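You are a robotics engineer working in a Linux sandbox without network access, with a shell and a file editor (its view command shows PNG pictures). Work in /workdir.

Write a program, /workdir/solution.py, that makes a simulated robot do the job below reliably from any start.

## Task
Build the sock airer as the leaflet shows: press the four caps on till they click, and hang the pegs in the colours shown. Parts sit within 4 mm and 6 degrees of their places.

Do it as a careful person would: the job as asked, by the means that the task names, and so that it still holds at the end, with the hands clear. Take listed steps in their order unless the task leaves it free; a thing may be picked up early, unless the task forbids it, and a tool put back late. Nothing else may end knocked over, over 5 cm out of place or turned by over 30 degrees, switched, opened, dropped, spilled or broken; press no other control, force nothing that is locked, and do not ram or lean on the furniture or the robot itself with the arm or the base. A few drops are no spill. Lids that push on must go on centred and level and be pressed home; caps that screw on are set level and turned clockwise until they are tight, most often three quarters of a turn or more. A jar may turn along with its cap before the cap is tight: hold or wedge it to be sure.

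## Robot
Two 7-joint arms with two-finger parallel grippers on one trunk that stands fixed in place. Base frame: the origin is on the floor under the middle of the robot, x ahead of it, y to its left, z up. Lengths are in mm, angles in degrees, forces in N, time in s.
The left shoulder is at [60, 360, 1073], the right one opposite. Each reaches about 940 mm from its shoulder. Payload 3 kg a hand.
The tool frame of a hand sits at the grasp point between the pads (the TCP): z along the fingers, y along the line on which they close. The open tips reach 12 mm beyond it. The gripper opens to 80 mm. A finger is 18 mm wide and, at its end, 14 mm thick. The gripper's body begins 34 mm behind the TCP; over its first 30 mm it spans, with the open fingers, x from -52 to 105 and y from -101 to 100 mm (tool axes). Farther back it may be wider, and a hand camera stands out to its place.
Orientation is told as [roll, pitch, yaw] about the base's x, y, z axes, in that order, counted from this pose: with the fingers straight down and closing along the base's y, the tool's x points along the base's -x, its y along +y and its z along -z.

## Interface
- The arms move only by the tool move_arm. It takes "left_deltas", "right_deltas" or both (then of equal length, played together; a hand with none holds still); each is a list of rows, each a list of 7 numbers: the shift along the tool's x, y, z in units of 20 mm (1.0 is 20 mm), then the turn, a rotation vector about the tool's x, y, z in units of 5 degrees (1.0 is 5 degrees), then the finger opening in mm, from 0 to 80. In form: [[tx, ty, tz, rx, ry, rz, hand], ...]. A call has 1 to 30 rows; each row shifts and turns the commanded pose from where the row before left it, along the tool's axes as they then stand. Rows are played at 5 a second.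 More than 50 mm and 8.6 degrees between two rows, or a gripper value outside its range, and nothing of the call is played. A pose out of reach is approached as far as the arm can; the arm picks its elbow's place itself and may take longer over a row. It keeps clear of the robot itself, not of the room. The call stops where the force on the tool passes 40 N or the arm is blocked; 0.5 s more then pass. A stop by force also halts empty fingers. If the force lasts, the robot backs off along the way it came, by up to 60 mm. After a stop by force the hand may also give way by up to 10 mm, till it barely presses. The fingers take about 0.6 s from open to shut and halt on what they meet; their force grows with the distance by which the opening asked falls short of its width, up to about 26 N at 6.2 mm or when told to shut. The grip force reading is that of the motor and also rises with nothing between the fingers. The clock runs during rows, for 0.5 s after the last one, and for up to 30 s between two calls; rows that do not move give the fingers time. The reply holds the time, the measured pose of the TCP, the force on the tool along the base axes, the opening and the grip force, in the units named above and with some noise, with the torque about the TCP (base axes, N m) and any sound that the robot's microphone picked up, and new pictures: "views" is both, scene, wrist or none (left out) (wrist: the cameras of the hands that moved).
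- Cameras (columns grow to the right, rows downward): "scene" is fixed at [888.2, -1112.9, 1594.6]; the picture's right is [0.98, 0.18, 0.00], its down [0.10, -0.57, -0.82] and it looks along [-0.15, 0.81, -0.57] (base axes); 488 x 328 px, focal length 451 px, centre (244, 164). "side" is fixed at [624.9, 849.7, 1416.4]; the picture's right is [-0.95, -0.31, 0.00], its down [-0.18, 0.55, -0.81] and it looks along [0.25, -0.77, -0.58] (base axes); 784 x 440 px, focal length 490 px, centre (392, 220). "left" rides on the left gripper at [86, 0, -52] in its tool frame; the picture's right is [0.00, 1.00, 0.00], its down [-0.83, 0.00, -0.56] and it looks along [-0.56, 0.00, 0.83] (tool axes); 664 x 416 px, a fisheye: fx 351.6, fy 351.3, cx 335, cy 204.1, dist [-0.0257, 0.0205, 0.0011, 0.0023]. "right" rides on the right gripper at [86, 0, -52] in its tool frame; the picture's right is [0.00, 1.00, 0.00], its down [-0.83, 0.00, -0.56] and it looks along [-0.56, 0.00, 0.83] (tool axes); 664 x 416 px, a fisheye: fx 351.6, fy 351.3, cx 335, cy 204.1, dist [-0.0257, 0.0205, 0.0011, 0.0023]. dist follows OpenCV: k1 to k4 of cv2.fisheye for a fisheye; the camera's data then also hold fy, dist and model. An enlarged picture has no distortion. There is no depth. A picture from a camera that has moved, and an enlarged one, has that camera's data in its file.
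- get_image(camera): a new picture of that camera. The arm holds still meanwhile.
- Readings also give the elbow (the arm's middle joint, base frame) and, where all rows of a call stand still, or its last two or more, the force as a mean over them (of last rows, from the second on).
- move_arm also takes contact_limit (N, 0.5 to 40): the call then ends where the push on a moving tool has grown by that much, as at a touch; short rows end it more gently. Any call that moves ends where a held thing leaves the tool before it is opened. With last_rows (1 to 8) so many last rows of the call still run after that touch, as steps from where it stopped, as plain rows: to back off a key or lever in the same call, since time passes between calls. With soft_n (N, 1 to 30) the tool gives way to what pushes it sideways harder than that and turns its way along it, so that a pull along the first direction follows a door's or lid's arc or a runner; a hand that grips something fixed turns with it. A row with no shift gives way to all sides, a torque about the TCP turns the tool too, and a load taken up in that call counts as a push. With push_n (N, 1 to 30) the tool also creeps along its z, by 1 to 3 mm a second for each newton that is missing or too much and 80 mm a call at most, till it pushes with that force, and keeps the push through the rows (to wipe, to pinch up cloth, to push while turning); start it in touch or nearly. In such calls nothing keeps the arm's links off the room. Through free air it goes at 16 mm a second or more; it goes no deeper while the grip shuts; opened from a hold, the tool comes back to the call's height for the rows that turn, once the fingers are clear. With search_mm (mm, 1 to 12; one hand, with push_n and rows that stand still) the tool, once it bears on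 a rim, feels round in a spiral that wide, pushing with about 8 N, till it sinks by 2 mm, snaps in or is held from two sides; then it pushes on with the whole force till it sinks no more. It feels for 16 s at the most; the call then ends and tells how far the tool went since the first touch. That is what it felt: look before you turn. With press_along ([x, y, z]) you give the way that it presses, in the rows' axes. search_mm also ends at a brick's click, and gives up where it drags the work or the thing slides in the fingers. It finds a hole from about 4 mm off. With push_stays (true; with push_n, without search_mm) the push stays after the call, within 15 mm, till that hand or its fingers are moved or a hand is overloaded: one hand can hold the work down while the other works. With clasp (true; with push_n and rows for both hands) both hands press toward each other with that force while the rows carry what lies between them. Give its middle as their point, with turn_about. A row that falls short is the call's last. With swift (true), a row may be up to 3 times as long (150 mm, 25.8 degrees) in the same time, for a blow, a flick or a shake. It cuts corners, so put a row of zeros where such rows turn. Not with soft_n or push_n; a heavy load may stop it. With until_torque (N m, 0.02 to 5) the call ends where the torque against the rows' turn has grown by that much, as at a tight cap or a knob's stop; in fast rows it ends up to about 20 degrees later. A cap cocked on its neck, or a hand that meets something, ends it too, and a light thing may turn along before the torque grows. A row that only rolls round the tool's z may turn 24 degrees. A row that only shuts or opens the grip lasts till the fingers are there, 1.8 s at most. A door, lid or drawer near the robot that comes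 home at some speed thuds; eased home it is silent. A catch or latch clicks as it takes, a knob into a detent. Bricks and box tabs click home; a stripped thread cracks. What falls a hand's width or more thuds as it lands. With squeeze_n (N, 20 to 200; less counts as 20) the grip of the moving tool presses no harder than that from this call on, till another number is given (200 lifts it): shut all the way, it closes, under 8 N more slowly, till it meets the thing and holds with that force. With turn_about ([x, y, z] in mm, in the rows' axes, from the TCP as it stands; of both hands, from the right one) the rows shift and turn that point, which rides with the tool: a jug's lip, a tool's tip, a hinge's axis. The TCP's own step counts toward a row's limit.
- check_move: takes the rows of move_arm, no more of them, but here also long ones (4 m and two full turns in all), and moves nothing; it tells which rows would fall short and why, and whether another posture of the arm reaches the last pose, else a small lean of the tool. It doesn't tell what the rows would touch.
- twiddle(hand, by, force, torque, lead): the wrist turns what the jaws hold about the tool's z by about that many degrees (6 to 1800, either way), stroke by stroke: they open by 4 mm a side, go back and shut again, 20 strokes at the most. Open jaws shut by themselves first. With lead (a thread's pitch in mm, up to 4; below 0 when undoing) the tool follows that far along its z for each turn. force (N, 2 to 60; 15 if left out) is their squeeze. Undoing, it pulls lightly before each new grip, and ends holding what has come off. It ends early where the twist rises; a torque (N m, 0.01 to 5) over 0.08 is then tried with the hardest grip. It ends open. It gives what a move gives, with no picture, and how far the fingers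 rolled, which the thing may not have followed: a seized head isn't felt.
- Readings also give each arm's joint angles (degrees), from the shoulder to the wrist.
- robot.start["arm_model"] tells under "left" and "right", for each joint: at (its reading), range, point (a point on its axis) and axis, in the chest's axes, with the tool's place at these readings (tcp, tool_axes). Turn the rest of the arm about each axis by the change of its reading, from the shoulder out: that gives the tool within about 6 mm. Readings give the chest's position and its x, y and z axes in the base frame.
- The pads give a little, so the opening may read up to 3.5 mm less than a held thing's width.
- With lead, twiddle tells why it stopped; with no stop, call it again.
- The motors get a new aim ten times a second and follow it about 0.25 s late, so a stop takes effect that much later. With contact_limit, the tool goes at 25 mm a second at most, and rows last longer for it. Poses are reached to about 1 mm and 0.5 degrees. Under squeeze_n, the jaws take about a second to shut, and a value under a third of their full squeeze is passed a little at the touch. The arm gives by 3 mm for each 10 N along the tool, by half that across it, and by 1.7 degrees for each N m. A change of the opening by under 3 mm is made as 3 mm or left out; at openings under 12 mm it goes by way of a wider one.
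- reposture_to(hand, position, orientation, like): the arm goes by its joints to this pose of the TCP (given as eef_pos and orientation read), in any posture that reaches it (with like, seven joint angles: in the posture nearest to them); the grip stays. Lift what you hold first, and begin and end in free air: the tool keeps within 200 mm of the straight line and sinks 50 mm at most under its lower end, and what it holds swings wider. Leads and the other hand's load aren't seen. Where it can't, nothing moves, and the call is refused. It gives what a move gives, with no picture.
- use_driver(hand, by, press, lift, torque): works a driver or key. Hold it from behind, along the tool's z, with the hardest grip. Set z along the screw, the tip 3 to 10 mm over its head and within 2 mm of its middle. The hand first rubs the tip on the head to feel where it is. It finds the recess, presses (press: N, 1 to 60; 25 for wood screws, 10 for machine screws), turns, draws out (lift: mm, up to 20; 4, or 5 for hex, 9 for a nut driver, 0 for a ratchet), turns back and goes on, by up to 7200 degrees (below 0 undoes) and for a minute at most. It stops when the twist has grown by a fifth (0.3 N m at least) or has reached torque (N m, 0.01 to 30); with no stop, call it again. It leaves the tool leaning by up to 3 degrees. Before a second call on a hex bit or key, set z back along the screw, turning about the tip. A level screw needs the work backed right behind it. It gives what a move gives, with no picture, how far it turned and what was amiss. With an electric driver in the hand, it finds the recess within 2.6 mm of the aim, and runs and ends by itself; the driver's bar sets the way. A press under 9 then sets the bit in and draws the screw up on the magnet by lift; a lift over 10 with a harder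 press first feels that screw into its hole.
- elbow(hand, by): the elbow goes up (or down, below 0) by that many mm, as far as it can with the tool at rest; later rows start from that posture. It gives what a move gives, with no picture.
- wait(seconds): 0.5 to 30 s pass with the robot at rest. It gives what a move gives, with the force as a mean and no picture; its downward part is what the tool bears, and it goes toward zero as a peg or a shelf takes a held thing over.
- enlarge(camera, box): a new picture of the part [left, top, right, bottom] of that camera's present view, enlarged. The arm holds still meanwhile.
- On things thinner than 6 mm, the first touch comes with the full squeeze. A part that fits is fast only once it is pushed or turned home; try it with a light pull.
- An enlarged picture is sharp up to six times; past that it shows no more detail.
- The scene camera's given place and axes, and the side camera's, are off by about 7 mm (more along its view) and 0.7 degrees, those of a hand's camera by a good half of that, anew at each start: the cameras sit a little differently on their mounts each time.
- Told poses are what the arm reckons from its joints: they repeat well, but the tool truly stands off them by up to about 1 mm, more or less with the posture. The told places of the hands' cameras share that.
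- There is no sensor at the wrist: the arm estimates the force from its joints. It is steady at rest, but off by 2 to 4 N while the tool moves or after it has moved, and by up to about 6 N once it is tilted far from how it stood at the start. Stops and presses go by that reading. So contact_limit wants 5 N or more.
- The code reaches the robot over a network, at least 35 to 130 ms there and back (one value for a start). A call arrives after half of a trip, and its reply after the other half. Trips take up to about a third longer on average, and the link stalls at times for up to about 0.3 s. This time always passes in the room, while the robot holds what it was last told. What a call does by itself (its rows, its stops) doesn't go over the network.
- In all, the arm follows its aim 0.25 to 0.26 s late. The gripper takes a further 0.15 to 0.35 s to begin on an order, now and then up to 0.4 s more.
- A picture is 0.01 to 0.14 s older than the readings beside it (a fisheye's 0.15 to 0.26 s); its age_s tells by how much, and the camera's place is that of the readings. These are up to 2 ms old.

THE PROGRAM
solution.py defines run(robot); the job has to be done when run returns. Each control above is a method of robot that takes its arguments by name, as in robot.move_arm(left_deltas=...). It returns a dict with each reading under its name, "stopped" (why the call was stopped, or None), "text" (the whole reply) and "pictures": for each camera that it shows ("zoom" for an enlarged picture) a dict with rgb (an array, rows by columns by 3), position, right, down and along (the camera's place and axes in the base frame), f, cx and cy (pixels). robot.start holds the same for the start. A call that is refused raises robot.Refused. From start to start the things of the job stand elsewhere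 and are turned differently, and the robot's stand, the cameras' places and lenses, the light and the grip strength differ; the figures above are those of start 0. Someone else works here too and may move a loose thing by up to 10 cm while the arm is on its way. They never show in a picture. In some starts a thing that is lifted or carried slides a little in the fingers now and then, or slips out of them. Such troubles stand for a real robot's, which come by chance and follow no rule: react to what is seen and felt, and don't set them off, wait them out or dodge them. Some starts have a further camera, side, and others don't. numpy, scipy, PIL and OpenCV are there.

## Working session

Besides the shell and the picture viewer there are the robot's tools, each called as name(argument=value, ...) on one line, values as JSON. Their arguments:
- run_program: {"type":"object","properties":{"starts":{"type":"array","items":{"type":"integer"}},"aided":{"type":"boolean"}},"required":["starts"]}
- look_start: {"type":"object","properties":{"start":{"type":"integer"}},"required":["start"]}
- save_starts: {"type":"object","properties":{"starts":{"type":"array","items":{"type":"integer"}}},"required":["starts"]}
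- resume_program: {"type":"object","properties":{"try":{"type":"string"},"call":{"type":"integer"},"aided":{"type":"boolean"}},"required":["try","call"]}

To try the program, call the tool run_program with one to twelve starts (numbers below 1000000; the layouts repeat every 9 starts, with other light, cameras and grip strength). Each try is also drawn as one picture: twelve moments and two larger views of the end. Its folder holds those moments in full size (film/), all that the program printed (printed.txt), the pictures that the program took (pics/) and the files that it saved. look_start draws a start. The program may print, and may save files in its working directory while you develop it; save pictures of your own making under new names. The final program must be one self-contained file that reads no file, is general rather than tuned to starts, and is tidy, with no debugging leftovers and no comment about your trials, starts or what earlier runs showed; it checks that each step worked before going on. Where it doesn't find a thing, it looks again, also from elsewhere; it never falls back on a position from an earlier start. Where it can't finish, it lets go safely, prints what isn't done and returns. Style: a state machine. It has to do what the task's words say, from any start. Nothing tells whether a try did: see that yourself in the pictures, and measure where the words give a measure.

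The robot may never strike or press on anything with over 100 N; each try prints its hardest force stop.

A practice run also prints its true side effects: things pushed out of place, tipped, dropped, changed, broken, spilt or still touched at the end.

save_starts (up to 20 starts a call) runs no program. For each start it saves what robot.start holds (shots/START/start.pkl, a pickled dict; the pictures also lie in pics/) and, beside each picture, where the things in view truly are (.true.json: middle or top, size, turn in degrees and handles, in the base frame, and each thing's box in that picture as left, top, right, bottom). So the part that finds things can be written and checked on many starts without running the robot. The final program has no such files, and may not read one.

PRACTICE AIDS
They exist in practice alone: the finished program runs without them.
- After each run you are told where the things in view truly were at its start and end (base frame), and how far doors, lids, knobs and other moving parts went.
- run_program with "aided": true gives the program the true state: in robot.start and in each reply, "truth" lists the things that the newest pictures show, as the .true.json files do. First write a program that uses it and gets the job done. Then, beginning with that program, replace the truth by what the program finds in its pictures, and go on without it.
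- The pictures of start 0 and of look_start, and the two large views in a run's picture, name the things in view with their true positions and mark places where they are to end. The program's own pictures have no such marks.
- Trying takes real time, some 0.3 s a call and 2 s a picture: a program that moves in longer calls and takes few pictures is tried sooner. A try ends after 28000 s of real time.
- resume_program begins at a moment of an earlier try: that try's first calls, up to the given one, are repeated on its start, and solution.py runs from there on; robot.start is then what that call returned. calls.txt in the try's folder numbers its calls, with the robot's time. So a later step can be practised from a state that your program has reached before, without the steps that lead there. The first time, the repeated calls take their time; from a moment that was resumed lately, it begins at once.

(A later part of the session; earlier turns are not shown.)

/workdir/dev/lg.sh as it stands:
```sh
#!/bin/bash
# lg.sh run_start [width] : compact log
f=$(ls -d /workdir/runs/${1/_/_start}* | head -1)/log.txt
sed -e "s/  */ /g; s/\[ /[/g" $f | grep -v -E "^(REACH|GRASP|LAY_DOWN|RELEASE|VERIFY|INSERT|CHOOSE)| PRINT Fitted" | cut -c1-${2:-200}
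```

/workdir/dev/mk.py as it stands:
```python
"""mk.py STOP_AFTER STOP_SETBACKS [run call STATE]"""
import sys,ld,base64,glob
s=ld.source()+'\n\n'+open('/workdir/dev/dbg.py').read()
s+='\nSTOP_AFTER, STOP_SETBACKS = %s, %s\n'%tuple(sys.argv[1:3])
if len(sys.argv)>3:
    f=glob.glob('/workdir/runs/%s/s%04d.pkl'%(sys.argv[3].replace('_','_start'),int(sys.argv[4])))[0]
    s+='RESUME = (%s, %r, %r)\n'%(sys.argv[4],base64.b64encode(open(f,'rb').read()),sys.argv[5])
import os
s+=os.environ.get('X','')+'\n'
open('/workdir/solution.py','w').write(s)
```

View /workdir/runs/039_start600/film.png

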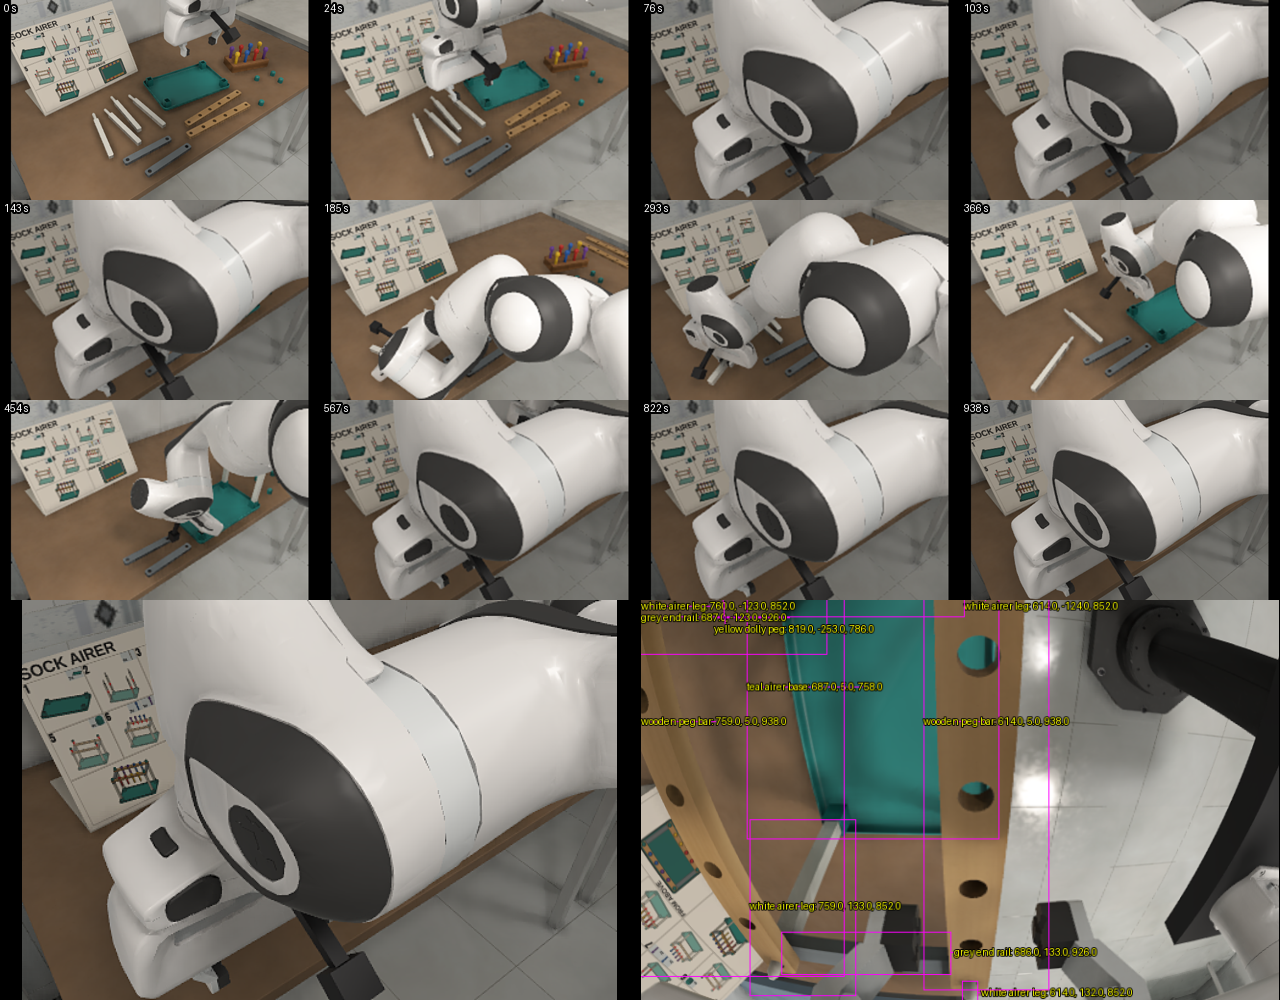

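```bash
cd /workdir; sed -n 140,249p src/c_shapes.py
```

```text
def peg_shape(sunk=0.0):
    tip = ((5.9, sunk),) if sunk else ((3.2, 0), (5, 4), (5.9, 9))
    solids = [lathe(*tip, (5.9, PEG_NECK)),
              lathe((8.8, PEG_NECK), (10, PEG_NECK + 2), (10, PEG_LENGTH - 4.6), (7, PEG_LENGTH))]
    boxes = [box((-5.5, 5.5), (-5.5, 5.5), (0, PEG_NECK)), box((-9.5, 9.5), (-9.5, 9.5), (PEG_NECK, PEG_LENGTH))]
    return Shape(solids, boxes, width=20.0)


def cap_shape():
    solid = lathe((9.9, 0), (9.9, CAP_HEIGHT - 4.2), (8.6, CAP_HEIGHT - 1.7), (6.7, CAP_HEIGHT))
    bore = face_edges([(ring(6, 0), 1.3, True, -UP)])
    return Shape([solid], [box((-9.5, 9.5), (-9.5, 9.5), (0, CAP_HEIGHT))], bore, width=20.0)


def finger_shape(opening):
    """The edges of the black pads and grey fingers; the way out leads to the darker side."""
    edges = (((9, 9.45, -4.7), (9, 9.45, 8.3), -Y), ((9, 14.25, -4.7), (9, 14.25, 8.3), Y),
             ((9, 2.5, 9.3), (9, 8.4, 9.3), -UP), ((9, 10.4, 9.3), (9, 13.2, 9.3), UP),
             ((-9, 3, -5.6), (-9, 7.5, -5.6), UP), ((9, 16.7, -7.55), (9, 24.7, -20.05), (0, 0.84, 0.54)))
    rows = []
    for start, end, out in edges:
        points = np.linspace(start, end, int(np.linalg.norm(np.subtract(end, start)) / 0.7))
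        rows.append(np.c_[points + opening / 2 * Y, np.tile((*out, *X), (len(points), 1))])
    rows = np.vstack(rows)
    return Shape([], [], np.vstack([rows, rows * np.tile((1, -1, 1), 3)]))


SHAPES = {
    "base": base_shape(), "leg": leg_shape(), "peg": peg_shape(), "cap": cap_shape(),
    "rail": slat_shape(86, 11, [(SOCKET_X, 5.7), (-SOCKET_X, 5.7)]),
    "bar": slat_shape(141, 13, [(SOCKET_Y, 5.5), (-SOCKET_Y, 5.5)] + [(x, 6.4) for x in PEG_HOLES])}
PEG_ABOVE_BLOCK = peg_shape(BLOCK_HEIGHT - PEG_IN_BLOCK)
KIT_COLOURS = {"base": "teal", "leg": "white", "rail": "grey", "bar": "wood", "cap": "teal"}


# How a part can rest on a level surface: its pose above that surface.
ON_ITS_SIDE = turn(Y, -90)
LYING = {
    "rail": pose_of(SLAT / 2 * UP), "bar": pose_of(SLAT / 2 * UP), "leg": pose_of((LEG_LENGTH / 2, 0, 8), ON_ITS_SIDE),
    "cap": pose_of((CAP_HEIGHT / 2, 0, 10), ON_ITS_SIDE), "peg": pose_of((PEG_LENGTH / 2, 0, 5.5), turn(Y, -86.3))}
CAP_ON_ITS_CHAMFER = pose_of((6.5, 0, 19), turn(Y, -138))
CAP_UPSIDE_DOWN = pose_of(CAP_HEIGHT * UP, turn(Y, 180))
RESTING = {kind: [pose] for kind, pose in LYING.items()} | {
    "cap": [np.eye(4), LYING["cap"], CAP_ON_ITS_CHAMFER, CAP_UPSIDE_DOWN],
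    "peg": [pose_of(PEG_IN_BLOCK * UP), LYING["peg"]]}
TIPPING_PEG = pose_of((24, 0, 2), turn(Y, -35))       # let go at this tilt, a peg tips over onto its side
TIPPING_SLAT = [pose_of(height * UP, turn(X, 55)) for height in (24, 33, 42)]      # and a slat falls flat
LAID_DOWN = {"leg": RESTING["leg"], "rail": RESTING["rail"] + TIPPING_SLAT, "bar": RESTING["bar"] + TIPPING_SLAT,
             "cap": RESTING["cap"][:3], "peg": [LYING["peg"], TIPPING_PEG]}


def toppled(kind, pose, floor):
    """The part's pose if it lay on its side on that floor, pointing the same way."""
    shape = SHAPES[kind]
    return flat_pose(*place(pose, shape.centre)[:2], floor, heading(-pose[:3, shape.axis])) @ LYING[kind]


@dataclass(eq=False)
class Part:
    kind: str
    colour: str
    pose: np.ndarray
    askew: bool = False      # it has fallen on something, and is not level on the table

    @property
    def shape(self):
        return SHAPES[self.kind]

    @property
    def centre(self):
        return place(self.pose, self.shape.centre)

    @property
    def boxes(self):
        return placed_boxes(self.pose, self.shape.boxes)

    @property
    def skin(self):
        return place(self.pose, self.shape.skin)

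    @property
    def core(self):
        return place(self.pose, self.shape.core)

    @property
    def upright(self):
        return self.pose[2, 2] > 0.9

    @property
    def is_slat(self):
        return self.kind in ("rail", "bar")

    @property
    def levelling(self):
        """The roll that a slat makes when the jaws shut on its edges."""
        return pose_of(axes=turn(X, self.is_slat * heading((self.pose[2, 2], -self.pose[2, 1]))))

    @property
    def in_block(self):
        return self.kind == "peg" and self.upright and not self.askew

    @property
    def off_level(self):
        """How far the part is from resting on the table."""
        return min(np.abs(self.core - place(resting, self.shape.core) - TABLE)[:, 2].max() for resting in RESTING[self.kind])

    def is_like(self, other):
        return (self.kind, self.colour) == (other.kind, other.colour)
```

```bash
cd /workdir; cat src/h_planning.py
```

```text
# --------------------------------------------------------------------------
# Choosing grasps, ways and viewpoints
# --------------------------------------------------------------------------

TIP_GAP = 1.8        # between the finger tips and what a part rests on
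BACKED_OFF = pose_of(-45 * UP)      # the hand comes and goes along its fingers
LIFT = {"leg": 35.0, "rail": 30.0, "bar": 30.0, "cap": 30.0, "peg": 42.0}
SINK = {"leg": SOCKET_TOP - TRAY_FLOOR, "rail": LEG_LENGTH - LEG_SHOULDER, "bar": LEG_LENGTH - LEG_SHOULDER - SLAT,
        "cap": LEG_LENGTH - LEG_SHOULDER - 2 * SLAT, "peg": PEG_NECK}
HOVER = 16.0         # a part is lined up this far above the mouth of its seat
SITE = flat_pose(688, 3, TABLE, 0)        # with the base here, the arms reach every seat
AIRER_BULK = placed_boxes(SITE, [box((-90, 90), (-145, 145), (0, 225))])
JAW_SLACKS = ((12, 0), (6, 4), (3, 10))      # how much wider than a part the fingers open, and at what cost
UNFIT = -1e3


def tip_reach(lean):
    """How high the TCP must be above a surface when the fingers lean by that much."""
    return TIP * abs(np.cos(np.radians(lean))) + FINGER_HALF * abs(np.sin(np.radians(lean))) + TIP_GAP


@dataclass
class Grasp:
    pose: np.ndarray     # the tool in the part's frame
    cost: float
    width: float = None  # of the part there, if that is not its full width


def leaning(lean, camera_high=True):
    """Tool axes that come down from the +x side, closing along y."""
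    return hand_axes(0, lean) if camera_high else hand_axes(180, -lean)


def slat_grasps(leans, offsets):
    return [Grasp(pose_of((offset, 0, tip_reach(lean) - SLAT / 2), hand_axes(0, lean)),
                  0.008 * lean ** 2 + 0.1 * abs(offset) + 2.0 * (lean < 0))
            for lean, offset in itertools.product(leans, offsets)]


def side_grasps(radius, leans, heights):
    """Grasps across a leg or shank; the lean counts from its axis."""
    return [Grasp(pose_of((tip_reach(90 - lean) - radius, 0, height), leaning(lean, camera_high)),
                  0.04 * abs(height - 85) + 0.03 * abs(lean - 65) + camera_high + 5.0 * (abs(height - 85) > 30))
            for lean, height, camera_high in itertools.product(leans, heights, (False, True))]


def knob_grasps(bottom, top):
    """Grasps on a cap or a peg's head, which may stand, lie or be upside down."""
    grasps = []
    for lean, camera_high in itertools.product((0, 10, 20, 30, 40, 50, 60, 70, 90, 120, 135, 180), (True, False)):
        out = tip_reach(90 - lean) - 10 if 45 <= lean <= 135 else 0
        height = bottom + tip_reach(lean) if lean < 90 else top - tip_reach(lean) if lean > 90 else (bottom + top) / 2
        steep = min(lean, 180 - lean)
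        if camera_high or steep:
            grasps.append(Grasp(pose_of((out, 0, height), leaning(lean, camera_high)),
                                0.002 * steep ** 2 + 2.0 * (not camera_high)))
    return grasps


NEAR_MIDDLE = slat_grasps((-30, -15, 0, 10, 20, 30, 40), (-25, 0, 25))
GRASPS = {
    "leg": (side_grasps(8, (50, 55, 65, 75, 90, 100, 110, 120), (60, 75, 85, 100))
            + side_grasps(8, (70, 90, 110), (12, 35, 130, 162))),
    "rail": NEAR_MIDDLE + slat_grasps((-15, 0, 20), (-55, 55)),
    "bar": NEAR_MIDDLE + slat_grasps((-15, 0, 20), (-120, -100, -60, 60, 100, 120)),
    "cap": knob_grasps(1.2, CAP_HEIGHT), "peg": knob_grasps(PEG_NECK, PEG_LENGTH)}

# More grasps for parts in awkward places; they only serve to lay a part down elsewhere.
SPARE_GRASPS = {
    "leg": side_grasps(8, (37, 45, 130, 140), (35, 60, 85, 110, 135, 160)),
    "rail": slat_grasps((-45, 50), (-50, -25, 0, 25, 50)), "bar": slat_grasps((-45, 50), (-90, -45, 0, 45, 90)),
    "cap": [Grasp(pose_of(CAP_HEIGHT / 2 * UP, turn(X, 90)) @ grasp.pose, grasp.cost + 2)
            for grasp in side_grasps(10, (40, 60, 90, 120, 140), (0,))],
    "peg": [Grasp(grasp.pose, grasp.cost, 11.8) for grasp in side_grasps(6, (38, 50, 70, 90, 110, 130, 142), (20, 38, 54))]}
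SKEWS = (0, 25, -25, 50, -50)       # jaws that shut askew turn a lying part into line


def is_lying(kind, pose):
    return kind in ("rail", "bar") or abs(pose[2, 2]) < 0.77


def twists(kind, pose):
    """The turns of a part about itself that change nothing, and leave a way in for the grasps."""
    if kind in ("rail", "bar"):
        angles = (0, 180)
    else:
        angles = (heading(pose[2, :3]),) if is_lying(kind, pose) else range(0, 360, 90 if kind == "leg" else 15)
    return np.array([pose_of(axes=turn(UP, angle)) for angle in angles])


def spread(tools, points):
    return points @ tools[..., :3, :3].swapaxes(-1, -2) + tools[..., None, :3, 3]


def ball_room(centres, radii, obstacles):
    """The least gap between any of the balls and the obstacles or the table."""
    return (np.minimum(obstacles.distance(centres), centres[..., 2] - TABLE) - radii).min(-1)


def hand_balls(opening, held=None):
    """The hand and what it holds, with some air round the palm."""
    items = [finger_balls(opening), PALM_BALLS + (0, 0, 0, 3)]
    return np.vstack(items if held is None else items + [balls(held, 0)])


def hand_room(tools, opening, obstacles, held=None):
    bulk = hand_balls(opening, held)
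    return ball_room(spread(tools, bulk[:, :3]), bulk[:, 3], obstacles)


def arm_room(arm, joints, obstacles):
    return ball_room(arm.kinematics.arm_balls(joints), arm.kinematics.link_balls[:, 3] + 5, obstacles)


def rate(arm, tools, opening, obstacles, rise, roomy=0.0):
    """Marks for working at these tool poses (UNFIT where the arm cannot), and the postures there.

    The hand has to get there from above, both straight down and along its fingers.
    """
    tools = np.asarray(tools)
    marks, postures = np.full(len(tools), UNFIT), np.zeros((len(tools), 7))
    wrists = spread(tools, np.array([[0, 0, -210.0]]))[:, 0]
    keep = np.flatnonzero((np.linalg.norm(wrists - arm.kinematics.shoulder, axis=1) < 790) & (tools[:, 2, 2] < 0.05))
    keep = keep[hand_room(tools[keep], opening, obstacles) > roomy - 0.5]
    back, room = tools @ BACKED_OFF, np.full(len(tools), np.inf)
    stages = [raised(tools, 6), (raised(tools, 6) + back) / 2, back]
    for stage in stages + [raised(poses, by) for by in (30, 65, 100, 135, 170) for poses in (tools, back)]:
        room[keep] = np.minimum(room[keep], hand_room(stage[keep], opening, obstacles))
        keep = keep[room[keep] > 0.3]
    if len(keep):
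        joints, margins = arm.kinematics.solve(tools[keep])
        for stage in (raised(tools, rise), back):
            margins = np.minimum(margins, arm.kinematics.solve(stage[keep], joints, 12)[1])
        elbow_room = arm_room(arm, joints, obstacles)       # the arm may settle in a posture a little unlike this
        room = np.minimum(room[keep], elbow_room)
        quality = (4 * np.sqrt(np.clip(margins, 0, 16)) + 6 * np.sqrt(np.clip(room, 0, 7))
                   - 0.2 * np.clip(35 - elbow_room, 0, 35))
        marks[keep], postures[keep] = np.where((margins > 0) & (room > 0.3), quality, UNFIT), joints
    return marks, postures


def seconds_between(a, b):
    """Roughly how long the arm needs between postures, in seconds."""
    return (np.abs(a - b) / (40, 40, 60, 40, 70, 50, 45)).max(-1)


@dataclass
class Holds:
    """The ways of one arm to hold a part at one pose, by grasp and twist."""
    grasps: list
    twists: np.ndarray
    marks: np.ndarray
    postures: np.ndarray
    openings: np.ndarray
    span: float          # the least opening at which the fingers pass the part

    def best(self):
        return self.marks.max(1)

    @property
    def costs(self):
        return np.array([grasp.cost for grasp in self.grasps])


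def holds_at(arm, kind, pose, grasps, obstacles, rise, skew=0):
    grips = np.array([grasp.pose for grasp in grasps])[:, None]
    tools = pose @ twists(kind, pose) @ grips
    tools[..., :3, :3] = turn(UP, skew) @ tools[..., :3, :3]
    in_line, size = tools @ inverse(grips), tools.shape[:2]
    width = (SHAPES[kind].width + 2 * FINGER_HALF * abs(np.sin(np.radians(skew)))) / np.cos(np.radians(skew))
    marks, postures, openings = np.full(size, UNFIT), np.zeros((*size, 7)), np.zeros(size)
    for slack, cost in JAW_SLACKS:
        if marks.max() < 27:
            tried, tried_postures = rate(arm, tools.reshape(-1, 4, 4), width + slack, obstacles, rise)
            better = tried.reshape(size) - cost > marks
            marks[better], postures[better] = tried[better.ravel()] - cost, tried_postures[better.ravel()]
            openings[better] = width + slack
    if skew:
        marks[obstacles.distance(spread(in_line, SHAPES[kind].core)).min(-1) < 4] = UNFIT
    return Holds(grasps, inverse(pose) @ in_line, marks, postures, openings, width)


@dataclass
class Transfer:
    """A part's way from where it lies to its seat (with a job) or to a spot on the table."""
    mark: float
    arm: Arm
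    part: Part
    grasp: Grasp
    first_twist: np.ndarray
    last_twist: np.ndarray
    first_opening: float
    last_opening: float
    span: float
    job: Job = None
    spot: np.ndarray = None
    origin: np.ndarray = None
    layings: int = 0     # how often the part was to be put down after a setback

    @property
    def pick(self):
        return self.part.pose @ self.first_twist @ self.grasp.pose

    @property
    def hides_seat(self):
        """A leg or slat in the hand spoils the view of its seat, and so does a part that is seen from above."""
        return self.part.kind not in ("cap", "peg") or self.grasp.pose[2, 0] > 0.7


def best_transfer(arm, part, first, last, costs):
    """The best grasp that suits both ends, or None."""
    marks = first.marks[:, :, None] + last.marks[:, None, :] - np.asarray(costs)[:, None, None]
    marks -= seconds_between(first.postures[:, :, None], last.postures[:, None, :])
    marks -= 0.5 * seconds_between(first.postures, arm.joints)[:, :, None]
    g, a, b = np.unravel_index(np.argmax(marks), marks.shape)
    if marks[g, a, b] < UNFIT / 2:
        return None
    return Transfer(marks[g, a, b], arm, part, first.grasps[g], first.twists[g, a], last.twists[g, b],
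                    first.openings[g, a], last.openings[g, b], first.span)


def suits_seat(kind, grasp):
    """A slat has to be held near its middle, and the other parts so that the camera looks down on the seat."""
    if kind == "leg":
        return 0 < place(inverse(grasp.pose), -25 * UP)[0] < 80 and 55 < grasp.pose[2, 3] < 105
    if kind in ("cap", "peg"):
        return grasp.pose[2, 0] > -0.55
    return abs(grasp.pose[0, 3]) < 30


def seat_costs(kind, grasps):
    return [grasp.cost if suits_seat(kind, grasp) else 1e4 for grasp in grasps]


def top(transfers):
    return max(filter(None, transfers), key=lambda transfer: transfer.mark, default=None)


class Planner:
    def __init__(self, scene, arms):
        self.scene, self.arms = scene, arms
        self.failed_picks = []      # tool poses at which a grasp went wrong

    def picks(self, arm, part, grasps, skew=0, more=()):
        obstacles = Boxes(self.scene.boxes(part) + list(more))
        holds = holds_at(arm, part.kind, part.pose @ part.levelling, grasps, obstacles, LIFT[part.kind], skew)
        holds.twists = part.levelling @ holds.twists
        tools = part.pose @ holds.twists @ np.array([grasp.pose for grasp in grasps])[:, None]
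        for failed in self.failed_picks:
            is_near = np.linalg.norm((tools - failed)[..., :3, 3], axis=-1) < 18
            holds.marks[is_near & (np.abs(tools[..., :3, 1] @ failed[:3, 1]) > 0.94)] = UNFIT
        return holds

    def seats(self, arm, job, *without):
        obstacles = Boxes(self.scene.boxes(*without))
        return holds_at(arm, job.kind, self.scene.goal(job), GRASPS[job.kind], obstacles, SINK[job.kind] + HOVER)

    def can_work_at(self, arm, tool, rise):
        return rate(arm, [tool], arm.opening, Boxes(self.scene.boxes(arm.load)), rise)[0][0] > UNFIT

    def direct(self, job, parts):
        """The best way to bring one of these parts straight to the job's seat."""
        grasps, found = GRASPS[job.kind], []
        for arm in self.arms:
            last = self.seats(arm, job)
            if last.best().max() > UNFIT:
                found += [best_transfer(arm, part, self.picks(arm, part, grasps), last, seat_costs(job.kind, grasps))
                          for part in parts]
        transfer = top(found)
        if transfer:
            transfer.job = job
        return transfer

    def roomiest_opening(self, transfer):
        """The opening that keeps the fingers farthest from both the part and its neighbours."""
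        obstacles, rooms = Boxes(self.scene.boxes(transfer.part)), {}
        for slack in (3, 6, 9, 12):
            fingers = finger_balls(transfer.span + slack)
            room = (obstacles.distance(place(transfer.pick, fingers[:, :3])) - fingers[:, 3]).min()
            rooms[transfer.span + slack] = min(slack / 2, room)
        opening = max(rooms, key=rooms.get)
        if rooms[opening] < -0.5:
            raise Trouble(f"there is no room for the fingers beside the {transfer.part.kind}")
        return opening

    def lift_for(self, part):
        """How far the part has to be lifted to come clear of what it lies on or in; 0 if it lies under something."""
        if not part.askew:
            return LIFT[part.kind]
        obstacles, rises = Boxes(self.scene.boxes(part)), np.arange(0, 260, 6)
        rooms = np.array([obstacles.distance(part.skin + rise * UP).min() for rise in rises])
        if part.kind != "peg" and rooms.min() < min(rooms[0], 0) - 3:
            return 0
        return rises[np.argmax((rooms > 10) & (rises >= LIFT[part.kind]))] or LIFT[part.kind]

    def easing(self, part):
        """The motion that levels a slat which hangs on a leg's pin, where it would jam."""
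        if part.is_slat:
            holes = place(part.pose, np.outer((1, -1), (part.shape.length / 2 - 13) * X))
            legs = Boxes([item for leg in self.scene.fitted if leg.kind == "leg" for item in leg.boxes])
            for hole in sorted(holes[legs.distance(holes) < 1], key=lambda hole: -hole[2]):
                return pose_of(hole, Rotation.align_vectors(UP, part.pose[:3, 2])[0].as_matrix()) @ pose_of(-hole)
        return np.eye(4)

    def spots(self, part, resting, obstacles, near):
        """Free places on the table for a part, the roomy and near ones first."""
        period = 360 if abs(resting[2, 2]) < 0.9 else 180 if part.is_slat else 1
        places = grid(range(630, 880, 35), range(-595, 600, 35), range(0, period, 30))
        poses = np.array([flat_pose(x, y, TABLE, yaw) @ resting for x, y, yaw in places])
        skins = spread(poses, part.shape.skin[:: 1 + len(part.shape.skin) // 40])
        room = np.minimum(self.scene.ground[cells_of(skins)].min(1), obstacles.distance(skins).min(1))
        costs = np.linalg.norm(places[:, :2] - near[:2], axis=1) / 80 - np.minimum(room, 45) / 6
        costs += np.maximum(places[:, 0] - 780, 0) / 30
        order = [k for k in np.argsort(costs) if room[k] > 14]
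        return poses[order], costs[order]

    def onward(self, job):
        """For each arm, the marks of the grasps at the job's seat once the base is at its site."""
        with self.scene.airer_at(SITE):
            return {arm: self.seats(arm, job, *self.scene.loose).best() - seat_costs(job.kind, GRASPS[job.kind])
                    for arm in self.arms}

    def relay(self, job, parts, keep_out=()):
        """The best way to lay one of these parts down where it can be taken on to the job's seat."""
        kind = job.kind
        onward = self.onward(job)
        attempts = [(GRASPS[kind], 0)] + [(GRASPS[kind] + SPARE_GRASPS[kind], skew) for skew in SKEWS]
        for grasps, skew in attempts:
            firsts = [(arm, part, self.picks(arm, part, grasps, skew))
                      for arm in self.arms for part in parts if not skew or is_lying(kind, part.pose)]
            firsts.sort(key=lambda item: -(item[2].best() - item[2].costs).max())
            for (arm, part, first), resting in itertools.product(firsts[:3], LAID_DOWN[kind]):
                obstacles = Boxes(self.scene.boxes(part) + list(keep_out))
                transfer = self.by_way_of(arm, part, first, resting, obstacles, onward)
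                if transfer:
                    return transfer
        return None

    def best_at_spots(self, arm, kind, spots, grasps, marks, obstacles):
        """For each spot, the best total of the arm's better grasps, which come with these marks."""
        turns = twists(kind, spots[0])
        turns, grips = turns[:: 1 + len(turns) // 8, None], np.array([grasp.pose for grasp in grasps])
        opening = SHAPES[kind].width + 12
        possible = hand_room(spots[0] @ turns @ grips, opening, Boxes([])).max(0) > 0
        chosen = [g for g in np.argsort(-marks) if marks[g] > UNFIT / 2 and possible[g]][:8]
        if not chosen:
            return np.full(len(spots), UNFIT)
        tools = spots[:, None, None] @ turns @ grips[chosen]
        there, _ = rate(arm, tools.reshape(-1, 4, 4), opening, obstacles, LIFT[kind])
        return (there.reshape(tools.shape[:3]) + marks[chosen]).max((1, 2))

    def by_way_of(self, arm, part, first, resting, obstacles, onward):
        kind, marks = part.kind, first.best() - first.costs
        if marks.max() < UNFIT / 2:
            return None
        spots, spot_costs = self.spots(part, resting, obstacles, part.centre)
        settling = np.eye(4) if resting[2, 2] > 0.9 else inverse(resting) @ toppled(kind, resting, 0)
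        totals = np.full(len(spots), UNFIT)
        perfect = marks.max() + max(later.max() for later in onward.values()) + 60
        for start in range(0, min(len(spots), 600), 50):
            batch = slice(start, start + 50)
            totals[batch] = self.best_at_spots(arm, kind, spots[batch], first.grasps, marks, obstacles)
            if totals[batch].max() > UNFIT / 2:
                settled = spots[batch] @ settling
                totals[batch] += np.max([self.best_at_spots(other, kind, settled, GRASPS[kind], later, obstacles)
                                         for other, later in onward.items()], axis=0)
            if totals.max() > perfect - 2 - start / 25:
                break
        if not len(spots) or totals.max() < UNFIT / 2:
            return None
        spot = spots[np.argmax(totals - spot_costs)]
        last = holds_at(arm, kind, spot, first.grasps, obstacles, LIFT[kind])
        transfer = best_transfer(arm, part, first, last, first.costs)
        if transfer:
            transfer.spot = spot
        return transfer

    def landing(self, arm, part, tool, held, opening, keep_out):
        """The transfer that lays down a part which is held so: level if the grasp allows it, else as it is."""
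        first = Holds([Grasp(inverse(held) @ tool, 0)], inverse(part.pose) @ held[None, None], np.zeros((1, 1)),
                      arm.joints[None, None], np.full((1, 1), opening), part.shape.width)
        lowest = min(place(held, part.shape.corners)[:, 2].min(), place(tool, finger_balls(0)[:, :3])[:, 2].min() - 4)
        as_held = shifted(held, -np.r_[place(held, part.shape.centre)[:2], lowest])
        obstacles, onward = Boxes(self.scene.boxes(part) + keep_out + AIRER_BULK), self.onward(self.scene.job_for(part))
        transfers = (self.by_way_of(arm, part, first, resting, obstacles, onward)
                     for resting in (*LAID_DOWN[part.kind], as_held))
        return next(filter(None, transfers), None)

    def viewpoint(self, point, distance, arms, hiding, yaws=range(0, 360, 30)):
        """An arm and a pose from which its camera sees the point from about that far."""
        obstacles, choices = Boxes(self.scene.boxes()), []
        angles = grid(yaws, (-15, 0, 15, 30), (1, 1.3, 1.7))
        for arm in arms:
            aims = [arm.mount[:3, 3] + share * distance * unit(arm.mount[:3, 2] + 0.1 * X) for share in angles[:, 2]]
            tools = np.array([pose_of(point, hand_axes(yaw, lean)) @ pose_of(-aim)
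                              for (yaw, lean, _), aim in zip(angles, aims)])
            marks, postures = rate(arm, tools, arm.opening, obstacles, 0, roomy=12)
            marks -= seconds_between(postures, arm.joints) + 12 * angles[:, 2] + 4 * arm.parked
            for k in np.argsort(-marks)[:12]:
                hidden = Boxes(hiding).hide(place(tools[k], arm.mount[:3, 3]), point + ring(10, 0, count=6)).mean()
                choices.append((marks[k] - 40 * hidden, arm, tools[k]))
        mark, arm, tool = max(choices, key=lambda choice: choice[0])
        if mark < UNFIT / 2:
            raise Trouble("there is no place to look from")
        return arm, tool

    def route(self, arm, target):
        """A clear way for the hand, with what it holds, to the target."""
        for wanted, steps_aside in ((28, False), (14, False), (14, True), (5, True)):
            ends = [self.out_from_under(arm, pose) if steps_aside else pose for pose in (arm.pose, target)]
            way = self.arc(arm, *ends, wanted)
            if way:
                return [ends[0], *way, ends[1], target]
        raise Trouble(f"there is no clear way for the {arm.name} arm")

    def out_from_under(self, arm, pose):
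        """The pose a clear step aside from which the hand has the most room to rise."""
        obstacles = Boxes(self.scene.boxes(arm.load))
        steps = np.array([0 * X] + [by * direction(angle) for by in (25, 70) for angle in range(0, 360, 45)])
        poses = np.array([shifted(pose, step) for step in steps])
        aside, up = (np.array([hand_room(stage, arm.opening, obstacles, arm.held) for stage in stages]).min(0)
                     for stages in ([shifted(poses, -share * steps) for share in np.linspace(0, 1, 8)],
                                    [raised(poses, rise) for rise in range(0, 250, 15)]))
        is_open = (aside > min(aside[0] - 0.5, 3)) & (arm.kinematics.solve(poses)[1] > 0)
        return poses[np.argmax(np.where(is_open, np.minimum(up, 40) - np.linalg.norm(steps, axis=1) / 10, UNFIT))]

    def arc(self, arm, start, end, wanted):
        """A way that rises, swings over as the joints would and sinks again, with the wanted room; or None."""
        kinematics, obstacles = arm.kinematics, Boxes(self.scene.boxes(arm.load))
        (posture, _), end_margins = kinematics.solve([end, start], [kinematics.first_guess(end[None])[0], arm.joints])
        shares = np.linspace(0, 1, int(np.clip(seconds_between(arm.joints, posture) * 8, 6, 40)))
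        postures = arm.joints + shares[:, None] * (posture - arm.joints)
        curve = kinematics.links(postures)[-1] @ kinematics.tool
        curve = np.array([between(start @ inverse(curve[0]) @ pose, end @ inverse(curve[-1]) @ pose, share)
                          for pose, share in zip(curve, shares)])

        def room(poses):
            return hand_room(np.array(poses), arm.opening, obstacles, arm.held)

        def free_rises(pose):
            rises = np.arange(0, 250, 10)
            rooms = room([raised(pose, rise) for rise in rises])
            free = np.minimum.accumulate(rooms) > min(rooms[0] - 0.5, 3, wanted - 5)
            return [rise for rise, ok in zip(rises, free) if ok and rise in (0, 30, 60, 100, 160, 240)]

        def is_clear(poses, gap):
            from_ends = np.linalg.norm(np.array(poses)[:, None, :3, 3] - [start[:3, 3], end[:3, 3]], axis=2)
            return np.all(room(poses) >= np.minimum(gap, (end_rooms - 1 + 0.2 * from_ends).min(1)))

        def cost(first, last, hump, draw_in):
            """Short ways are best, and those that keep a load over the table."""
            margins = self.scene.ground[cells_of(curve[:, :3, 3] - np.outer(draw_in * bulge, X))]
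            return first + last + 0.8 * hump + 2.5 * abs(draw_in) + 20 * bool(arm.load) * max(25 - margins.min(), 0)

        end_rooms, bulge = room([start, end]), 4 * shares * (1 - shares)
        ways = grid(free_rises(start), free_rises(end), (0, 40, 90, 160), (0, 70, 150, -40, -80))
        for first, last, hump, draw_in in sorted(ways, key=lambda way: cost(*way)):
            way = curve.copy()
            way[:, 2, 3] += first + (last - first) * shares + hump * bulge
            way[:, 0, 3] -= draw_in * bulge
            if is_clear(way, wanted) and is_clear(paced(list(way), 12, 3), 0.8 * wanted):
                joints, margins = kinematics.solve(way, postures, 10)
                if margins.min() > min(end_margins[1], 0) - 3 and arm_room(arm, joints[1:], obstacles).min() > 0:
                    return list(way)
        return None

    def swivel_on(self, arm, way, onward):
        """Where on its way the arm should swing its elbow, and through which postures, to get by and on.

        The elbow's place depends on all that the arm did before, and may be far from the easy one.
        """
        kinematics, obstacles = arm.kinematics, Boxes(self.scene.boxes(arm.load))
        path = way + paced([way[-1], *onward], 15, 3) if onward else way

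        def comfort(postures, margins):
            rooms = arm_room(arm, postures.reshape(-1, 7), obstacles).reshape(margins.shape)
            return np.minimum(rooms, 30 + 4 * np.minimum(margins, 0))

        postures, margins = kinematics.along(arm.joints[None], path)
        comforts = comfort(postures, margins)[:, 0]
        free = np.minimum(hand_room(np.array(way), arm.opening, obstacles, arm.held), comforts[:len(way)] + 10)
        tight = np.flatnonzero((comforts < 10) & (np.arange(len(path)) > np.argmax(free > 20)))
        if not len(tight) or free.max() <= 20:
            return 0, []
        stop = np.argmax(np.minimum(free[:tight[0]], 60))
        swivels, margins = kinematics.swivels(postures[stop, 0], path[stop])
        later = comfort(*kinematics.along(swivels.reshape(-1, 7), path[stop:])).min(0).reshape(margins.shape)
        marks = np.minimum(np.minimum.accumulate(comfort(swivels, margins)), later).clip(None, 18) - np.c_[:len(swivels)]
        count, side = np.unravel_index(np.argmax(marks), marks.shape)
        return (stop, list(swivels[:count + 1, side])) if marks.max() > comforts[stop:].min() + 3 else (0, [])

    def laying_aside(self, parts, keep_out=()):
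        """The way to lay the first of these parts that can be lifted on a free spot, or None."""
        transfers = (self.relay(self.scene.job_for(part), [part], [*keep_out, *AIRER_BULK])
                     for part in parts if self.lift_for(part))
        return next(filter(None, transfers), None)

    def caps_shut_in(self):
        """The caps that the built airer would leave no room to grasp."""
        return [part for part in self.scene.loose if part.kind == "cap"
                and max(self.picks(arm, part, GRASPS["cap"], more=AIRER_BULK).marks.max() for arm in self.arms) < 24]
```

```bash
cd /workdir/dev; ./lg.sh 037_603 170 | grep -v " fit " | sed -n '/#8[0-9][0-9]/,$p' | head -40; ls ../runs/037_start603/s08*.pkl
```

```text
 #801 t=1845 r 8.0 [769.6, -216.1, 825.3] F [-1.6, 1.3, -0.7] w 31.5 
 #805 t=1849 r [770.1, -215.7, 826.5] F [-2.0, 0.2, -2.1] w 18.9 
ALIGN #806 t=1850
 load #808 peg best 0.70 slid [-0.2 -1. -0.4] [-1. 0.1 0. ] err [-0.1 -0.2 -0.2] cpu 2.1
 load #810 peg best 0.81 slid [0.5 -0.3 -0.4] [-0. 1.5 -0. ] err [1.5 -0.1 -0. ] cpu 2.4
 #812 t=1864 r 10 [617.8, -12.8, 1024.5] F [-1.7, 0.2, 3.1] w 18.9 STOP 
ALIGN #813 t=1865
 !! #815 yellow dolly peg is at [615.0, -13.0, 1002.0] model [617.7 -13.2 1001.6] HELD
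 load #815 peg best 0.79 slid [1. 0. -0.5] [0. -4.7 -0. ] err [0.5 -0.2 0.1] cpu 2.5
 load #817 peg best 0.83 slid [0.6 -0.1 -0.3] [0. 0.3 -0. ] err [1.3 -0.4 0.8] cpu 0.5
 #819 t=1875 r 10 [612.9, -13.4, 1025.2] F [-1.2, 0.2, 1.0] w 18.9 STOP 
ALIGN #820 t=1876
 load #822 peg best 0.83 slid [-0.6 0.1 0.3] [0.2 -0.3 -0. ] err [1.4 -0.6 0.6] cpu 1.4
 #826 t=1888 r 10 [617.3, -13.8, 957.5] F [-0.4, 0.0, 3.7] w 18.9 
 PLAN right peg (735,-436) y-30 l-26 -> yellow peg 4 of the near bar (609,-63) y179 l60 m52 o32/32 cpu 1s
 #837 t=1906 r 8.0 [737.5, -436.2, 758.2] F [-1.3, 0.9, 0.3] w 31.7 
 #841 t=1910 r [737.6, -436.7, 758.5] F [-0.4, 1.0, -1.4] w 18.5 
ALIGN #842 t=1911
 !! #845 yellow dolly peg is at [615.0, -64.0, 1006.0] model [614.5 -63.5 1002.8] HELD
 load #845 peg best 0.85 slid [1.4 0.1 -1.3] [0. 0. -0.] err [-0.9 0.5 -1.3] cpu 1.3
 load #847 peg best 0.75 slid [0.9 -0.1 -0.7] [0. -0. -0.] err [-1.1 1.3 -0.1] cpu 1.2
 #852 t=1929 r 10 [608.1, -66.2, 1023.1] F [-1.2, -0.8, -1.5] w 18.5 STOP 
ALIGN #853 t=1930
 load #855 peg best 0.83 slid [-0.2 0. 0.3] [-0. 0. 0.] err [-1.3 1. -0.1] cpu 0.1
 #860 t=1938 r 10 [604.5, -66.3, 1023.3] F [-1.9, 0.1, -0.4] w 18.5 STOP 
ALIGN #861 t=1939
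 load #863 peg best 0.91 slid [-0.3 0. 0.1] [0. -0. 0.] err [-0.9 0.7 -0.6] cpu 0.1
 #865 t=1944 r 10 [610.2, -65.5, 1023.2] F [-0.7, 0.7, -0.3] w 18.5 STOP 
ALIGN #866 t=1946
 load #868 peg best 0.77 slid [-0. 0.1 -0. ] [-0. 0. -0.] err [-0.7 0.7 -0.7] cpu 1.7
 #872 t=1954 r 10 [602.9, -66.8, 1023.2] F [-0.6, -1.5, -1.7] w 18.5 STOP 
ALIGN #873 t=1956
 load #875 peg best 0.76 slid [0. -0. 0.2] [0. 0. 0.] err [-0.6 0.9 -0.6] cpu 1.8
 #878 t=1963 r 10 [613.1, -67.3, 1023.3] F [-1.0, -0.8, -2.5] w 18.5 STOP 
 TROUBLE the peg does not go in
 PRINT Setback in INSERT: the peg does not go in
RECOVER #879 t=1965
 #882 t=1976 r 8.0 [630.1, -282.8, 757.9] F [-0.4, 2.1, 1.8] w 18.5 
LOOK_ROUND #884 t=1979
TAKE_STOCK #893 t=1995
../runs/037_start603/s0806.pkl
../runs/037_start603/s0813.pkl
../runs/037_start603/s0820.pkl
../runs/037_start603/s0829.pkl
../runs/037_start603/s0842.pkl
../runs/037_start603/s0853.pkl
../runs/037_start603/s0861.pkl
../runs/037_start603/s0866.pkl
../runs/037_start603/s0873.pkl
../runs/037_start603/s0879.pkl
../runs/037_start603/s0884.pkl
../runs/037_start603/s0893.pkl
```

```bash
cd /workdir/dev; python3 mk.py 99 6 037_603 829 CHOOSE
```

```text
(no output)
```

resume_program(try="037_start603", call=829, aided=true)

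```text
start 603: the program ran to its end; ended at 2141 s after 126 calls; force stops 0; side effects: none; picture: runs/040_start603/film.png
truly, at the start (base frame, mm): teal airer base middle [836.0, 13.0, 758.0], turned -97.0 degrees; white airer leg middle [852.0, 216.0, 748.0], turned -84.0 degrees; white airer leg middle [830.0, 269.0, 748.0], turned -87.0 degrees; white airer leg middle [830.0, 310.0, 748.0], turned -90.0 degrees; white airer leg middle [849.0, 353.0, 748.0], turned -84.0 degrees; grey end rail middle [624.0, 291.0, 746.0], turned 3.0 degrees; wooden peg bar middle [619.0, -12.0, 746.0], turned -88.0 degrees; grey end rail middle [682.0, 244.0, 746.0], turned -7.0 degrees; wooden peg bar middle [681.0, -43.0, 746.0], turned -86.0 degrees; red dolly peg middle [826.0, -249.0, 786.0], turned -76.0 degrees; red dolly peg middle [790.0, -304.0, 786.0], turned -76.0 degrees; yellow dolly peg middle [769.0, -216.0, 786.0], turned -76.0 degrees; yellow dolly peg middle [848.0, -336.0, 786.0], turned -76.0 degrees; purple dolly peg middle [801.0, -347.0, 786.0], turned -76.0 degrees; purple dolly peg middle [815.0, -205.0, 786.0], turned -76.0 degrees; blue dolly peg middle [837.0, -292.0, 786.0], turned -76.0 degrees
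truly, at the end (base frame, mm): teal airer base middle [689.0, 10.0, 758.0], turned -91.0 degrees; white airer leg middle [761.0, -118.0, 852.0], turned 179.0 degrees; white airer leg middle [615.0, -117.0, 852.0], turned 179.0 degrees; white airer leg middle [617.0, 139.0, 852.0], turned 179.0 degrees; white airer leg middle [763.0, 138.0, 852.0], turned 179.0 degrees; grey end rail middle [690.0, 138.0, 926.0], turned 90.0 degrees; wooden peg bar middle [762.0, 10.0, 938.0], turned -90.0 degrees; grey end rail middle [687.0, -117.0, 926.0], turned 90.0 degrees; wooden peg bar middle [617.0, 11.0, 938.0], turned -91.0 degrees; red dolly peg middle [618.0, 87.0, 917.0], turned -59.0 degrees; red dolly peg middle [617.0, 36.0, 917.0], turned -150.0 degrees; yellow dolly peg middle [617.0, -13.0, 917.0], turned -32.0 degrees; yellow dolly peg middle [616.0, -64.0, 917.0], turned -136.0 degrees; purple dolly peg middle [762.0, 35.0, 917.0], turned 93.0 degrees; purple dolly peg middle [762.0, 85.0, 917.0], turned -60.0 degrees; blue dolly peg middle [761.0, -65.0, 917.0], turned -155.0 degrees
#834 Setback in REACH: the peg is not where it was
#919 Setback in INSERT: the peg does not go in
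The airer is built.
```

```bash
cd /workdir/dev; ./lg.sh 040_603 170 | head -120
```

```text
 PLAN right peg (735,-436) y-30 l-26 -> yellow peg 4 of the near bar (609,-63) y179 l60 m52 o32/32 cpu 1s
SIGHT_SEAT #829 t=0
 fit #831 bar 0.91/316 e0.9 moved [0.2 -0.1 0. ] [-0. 0. 0.] err [-0.1 -0.5 0. ]
 fit #834 peg 0.70/53 e0.8 moved [1. 0.3 0. ] [-0. 0. -0.1] err [2.4 -1.2 0.2]
 TROUBLE the peg is not where it was
 PRINT Setback in REACH: the peg is not where it was
RECOVER #834 t=1903
LOOK_ROUND #834 t=1903
TAKE_STOCK #843 t=1919
 STOCK {'peg': 1} base [686.3 8.2] -1 cpu 9
 FALLEN peg yellow [771.5 -457.4 748.2] axis [-86. 50. 6.] 
 PLAN right peg (761,-451) y149 l16 -> SPOT (760,-449) y149 l16 m56 o32/32 cpu 2s
 fit #846 peg 0.76/123 e0.3 moved [-0.8 1.8 0. ] [0. -0. 0.8] err [0.7 0.4 0.2]
 #851 t=1947 r 8.0 [761.3, -449.9, 758.8] F [-0.4, 0.3, -0.7] w 31.5 
 #855 t=1951 r [761.2, -450.3, 758.8] F [-1.4, 1.5, 0.0] w 10.7 
 #858 t=1957 r 8.0 [761.1, -450.1, 758.6] F [-1.7, 0.9, -1.7] w 10.7 
LOOK_ROUND #860 t=1960
TAKE_STOCK #869 t=1978
 STOCK {'peg': 1} base [686.3 8. ] -1 cpu 6
 FALLEN peg yellow [771.1 -457.3 748.2] axis [-86. 51. 6.] 
 PLAN right peg (735,-436) y-30 l-26 -> yellow peg 4 of the near bar (608,-63) y179 l59 m53 o32/32 cpu 1s
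SIGHT_SEAT #869 t=1978
 fit #872 bar 0.87/282 e0.9 moved [0.5 -0.6 0. ] [-0. -0. 0.3] err [-0.3 -0.8 0. ]
 fit #874 peg 0.60/53 e0.7 moved [1.6 -0.3 0. ] [0. 0. -0.4] err [2.7 -2.7 0.2]
 #879 t=2004 r 8.0 [737.5, -437.2, 758.0] F [-1.0, -0.1, -0.9] w 32.3 
 #882 t=2006 r [737.2, -437.1, 756.9] F [-1.5, 1.1, -1.6] w 18.5 
ALIGN #883 t=2008
 !! #886 yellow dolly peg is at [617.0, -63.0, 1005.0] model [616.6 -63.1 1001.1] HELD
 load #886 peg best 0.83 slid [2.1 -0.6 -2.3] [0.4 0. 0. ] err [-1.4 0.7 -0.9] cpu 1.8
 load #888 peg best 0.97 slid [0.2 -0.1 0. ] [0. 0. -0.] err [-1. 1.4 -0.5] cpu 0.1
 #890 t=2022 r 10 [610.4, -63.7, 1022.6] F [-0.5, -0.7, -0.1] w 18.5 STOP 
ALIGN #891 t=2024
 load #893 peg best 0.94 slid [-0.1 -0. 0.1] [0. 0. -0.] err [-0.9 1.7 -1. ] cpu 0.1
 #898 t=2031 r 10 [608.3, -63.3, 1023.0] F [-1.0, -0.5, -1.7] w 18.5 STOP 
ALIGN #899 t=2033
 load #901 peg best 0.92 slid [0.3 0. -0.3] [-0. 0. 0.] err [-1.1 1.5 -0.7] cpu 0.1
 #904 t=2039 r 10 [612.6, -63.9, 1023.1] F [-2.3, 0.9, -1.6] w 18.5 STOP 
ALIGN #905 t=2040
 !! #907 white airer leg is at [761.0, -118.0, 852.0] model [755.7 -122.6 852. ] 
 load #907 peg best 0.89 slid [-0. -0. -0.] [0. 0. -0.] err [-1.6 0.8 -0.6] cpu 0.0
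 #910 t=2046 r 10 [604.9, -63.9, 1023.3] F [-0.8, -0.3, -0.1] w 18.5 STOP 
ALIGN #911 t=2048
 load #913 peg best 0.92 slid [-0.1 -0. 0.1] [-0. 0. 0.] err [-1.5 1.1 -0.5] cpu 0.1
 #918 t=2055 r 10 [614.7, -63.1, 1023.0] F [-0.8, -1.0, -1.0] w 18.5 STOP 
 TROUBLE the peg does not go in
 PRINT Setback in INSERT: the peg does not go in
RECOVER #919 t=2057
 #922 t=2067 r 8.0 [630.2, -282.9, 755.6] F [1.1, 1.8, -0.1] w 18.5 STOP 
LOOK_ROUND #924 t=2070
TAKE_STOCK #933 t=2087
 STOCK {'peg': 1} base [686.5 7.9] -1 cpu 6
 FALLEN peg yellow [629.6 -244. 748.2] axis [0. -100. 6.] 
 PLAN right peg (629,-285) y90 l-26 -> yellow peg 4 of the near bar (608,-64) y179 l59 m53 o32/32 cpu 1s
SIGHT_SEAT #933 t=2087
 fit #936 bar 0.86/286 e0.9 moved [0.8 0.4 0. ] [-0. -0. -0.2] err [-0.5 -0.7 0. ]
 fit #938 peg 0.80/54 e0.5 moved [-0. -0.9 -0. ] [0. 0. 1.2] err [-0.4 -0.9 0.2]
 #940 t=2109 r 8.0 [630.2, -285.5, 757.6] F [3.3, 3.3, -0.1] w 32.3 
 #942 t=2111 r [631.4, -286.1, 757.7] F [0.7, 3.1, 0.4] w 18.5 
ALIGN #943 t=2113
 load #945 peg best 0.97 slid [-0.4 -0.8 0.1] [0.3 0. 0.1] err [-2.2 0.3 -0.9] cpu 0.1
 #949 t=2126 r 10 [607.5, -64.3, 958.9] F [-0.4, 1.0, 0.8] w 18.5 
 fit #952 peg 0.98/43 e1.0 moved [-0.2 -0.4 -2. ] [-0.3 0.7 0. ] err [-1.8 -0.1 -1. ]
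INSPECT #952 t=2129
 fit #954 cap 1.00/19 e1.0 moved [1.6 -0.7 1.2] [-0.1 -0.1 -0. ] 
 fit #954 cap 1.00/18 e1.0 moved [0.7 -0.5 0.9] [-0. -0. 0.] 
 fit #954 cap 0.93/28 e1.0 moved [2.1 -0.7 0.4] [-0.1 -0.2 0. ] 
 fit #954 cap 1.00/25 e1.0 moved [1.1 -0.9 0.7] [-0. -0.2 -0. ] 
 fit #954 peg 0.91/35 e0.8 moved [1.2 -1. -0. ] [-0.3 0.4 -0. ] err [0.2 -1. 1. ]
 fit #954 peg 0.97/36 e0.9 moved [0.8 -0.5 -0.2] [-0.4 1.1 0. ] err [-0.4 -0.5 0.8]
 fit #954 peg 1.00/36 e1.0 moved [1.6 0.1 0.4] [-0.1 -0.4 0. ] 
 fit #954 peg 1.00/36 e1.0 moved [1.3 -0.4 0.5] [-0.6 -0.5 -0. ] err [0.7 -0.3 1.5]
 fit #954 peg 0.67/24 e0.5 moved [1.7 -0.1 -0.7] [0.5 1.9 0. ] err [-0.9 -0.8 0.3]
 fit #954 peg 0.85/26 e0.8 moved [2.4 0.2 -3.6] [0.5 1.4 0. ] err [0.5 0.5 -2.6]
 fit #954 peg 0.81/26 e0.6 moved [2.2 -0.5 -2.2] [-0. 1.5 0. ] err [-0. -1.2 -1.2]
 fit #954 peg 0.76/25 e0.8 moved [1.1 -0.6 -0.4] [0.5 1.1 -0. ] err [-0.5 -0.3 0.6]
FINISH #954 t=2137
 PRINT The airer is built.
END t=2141 calls 955 cpu 38 rss 327
```

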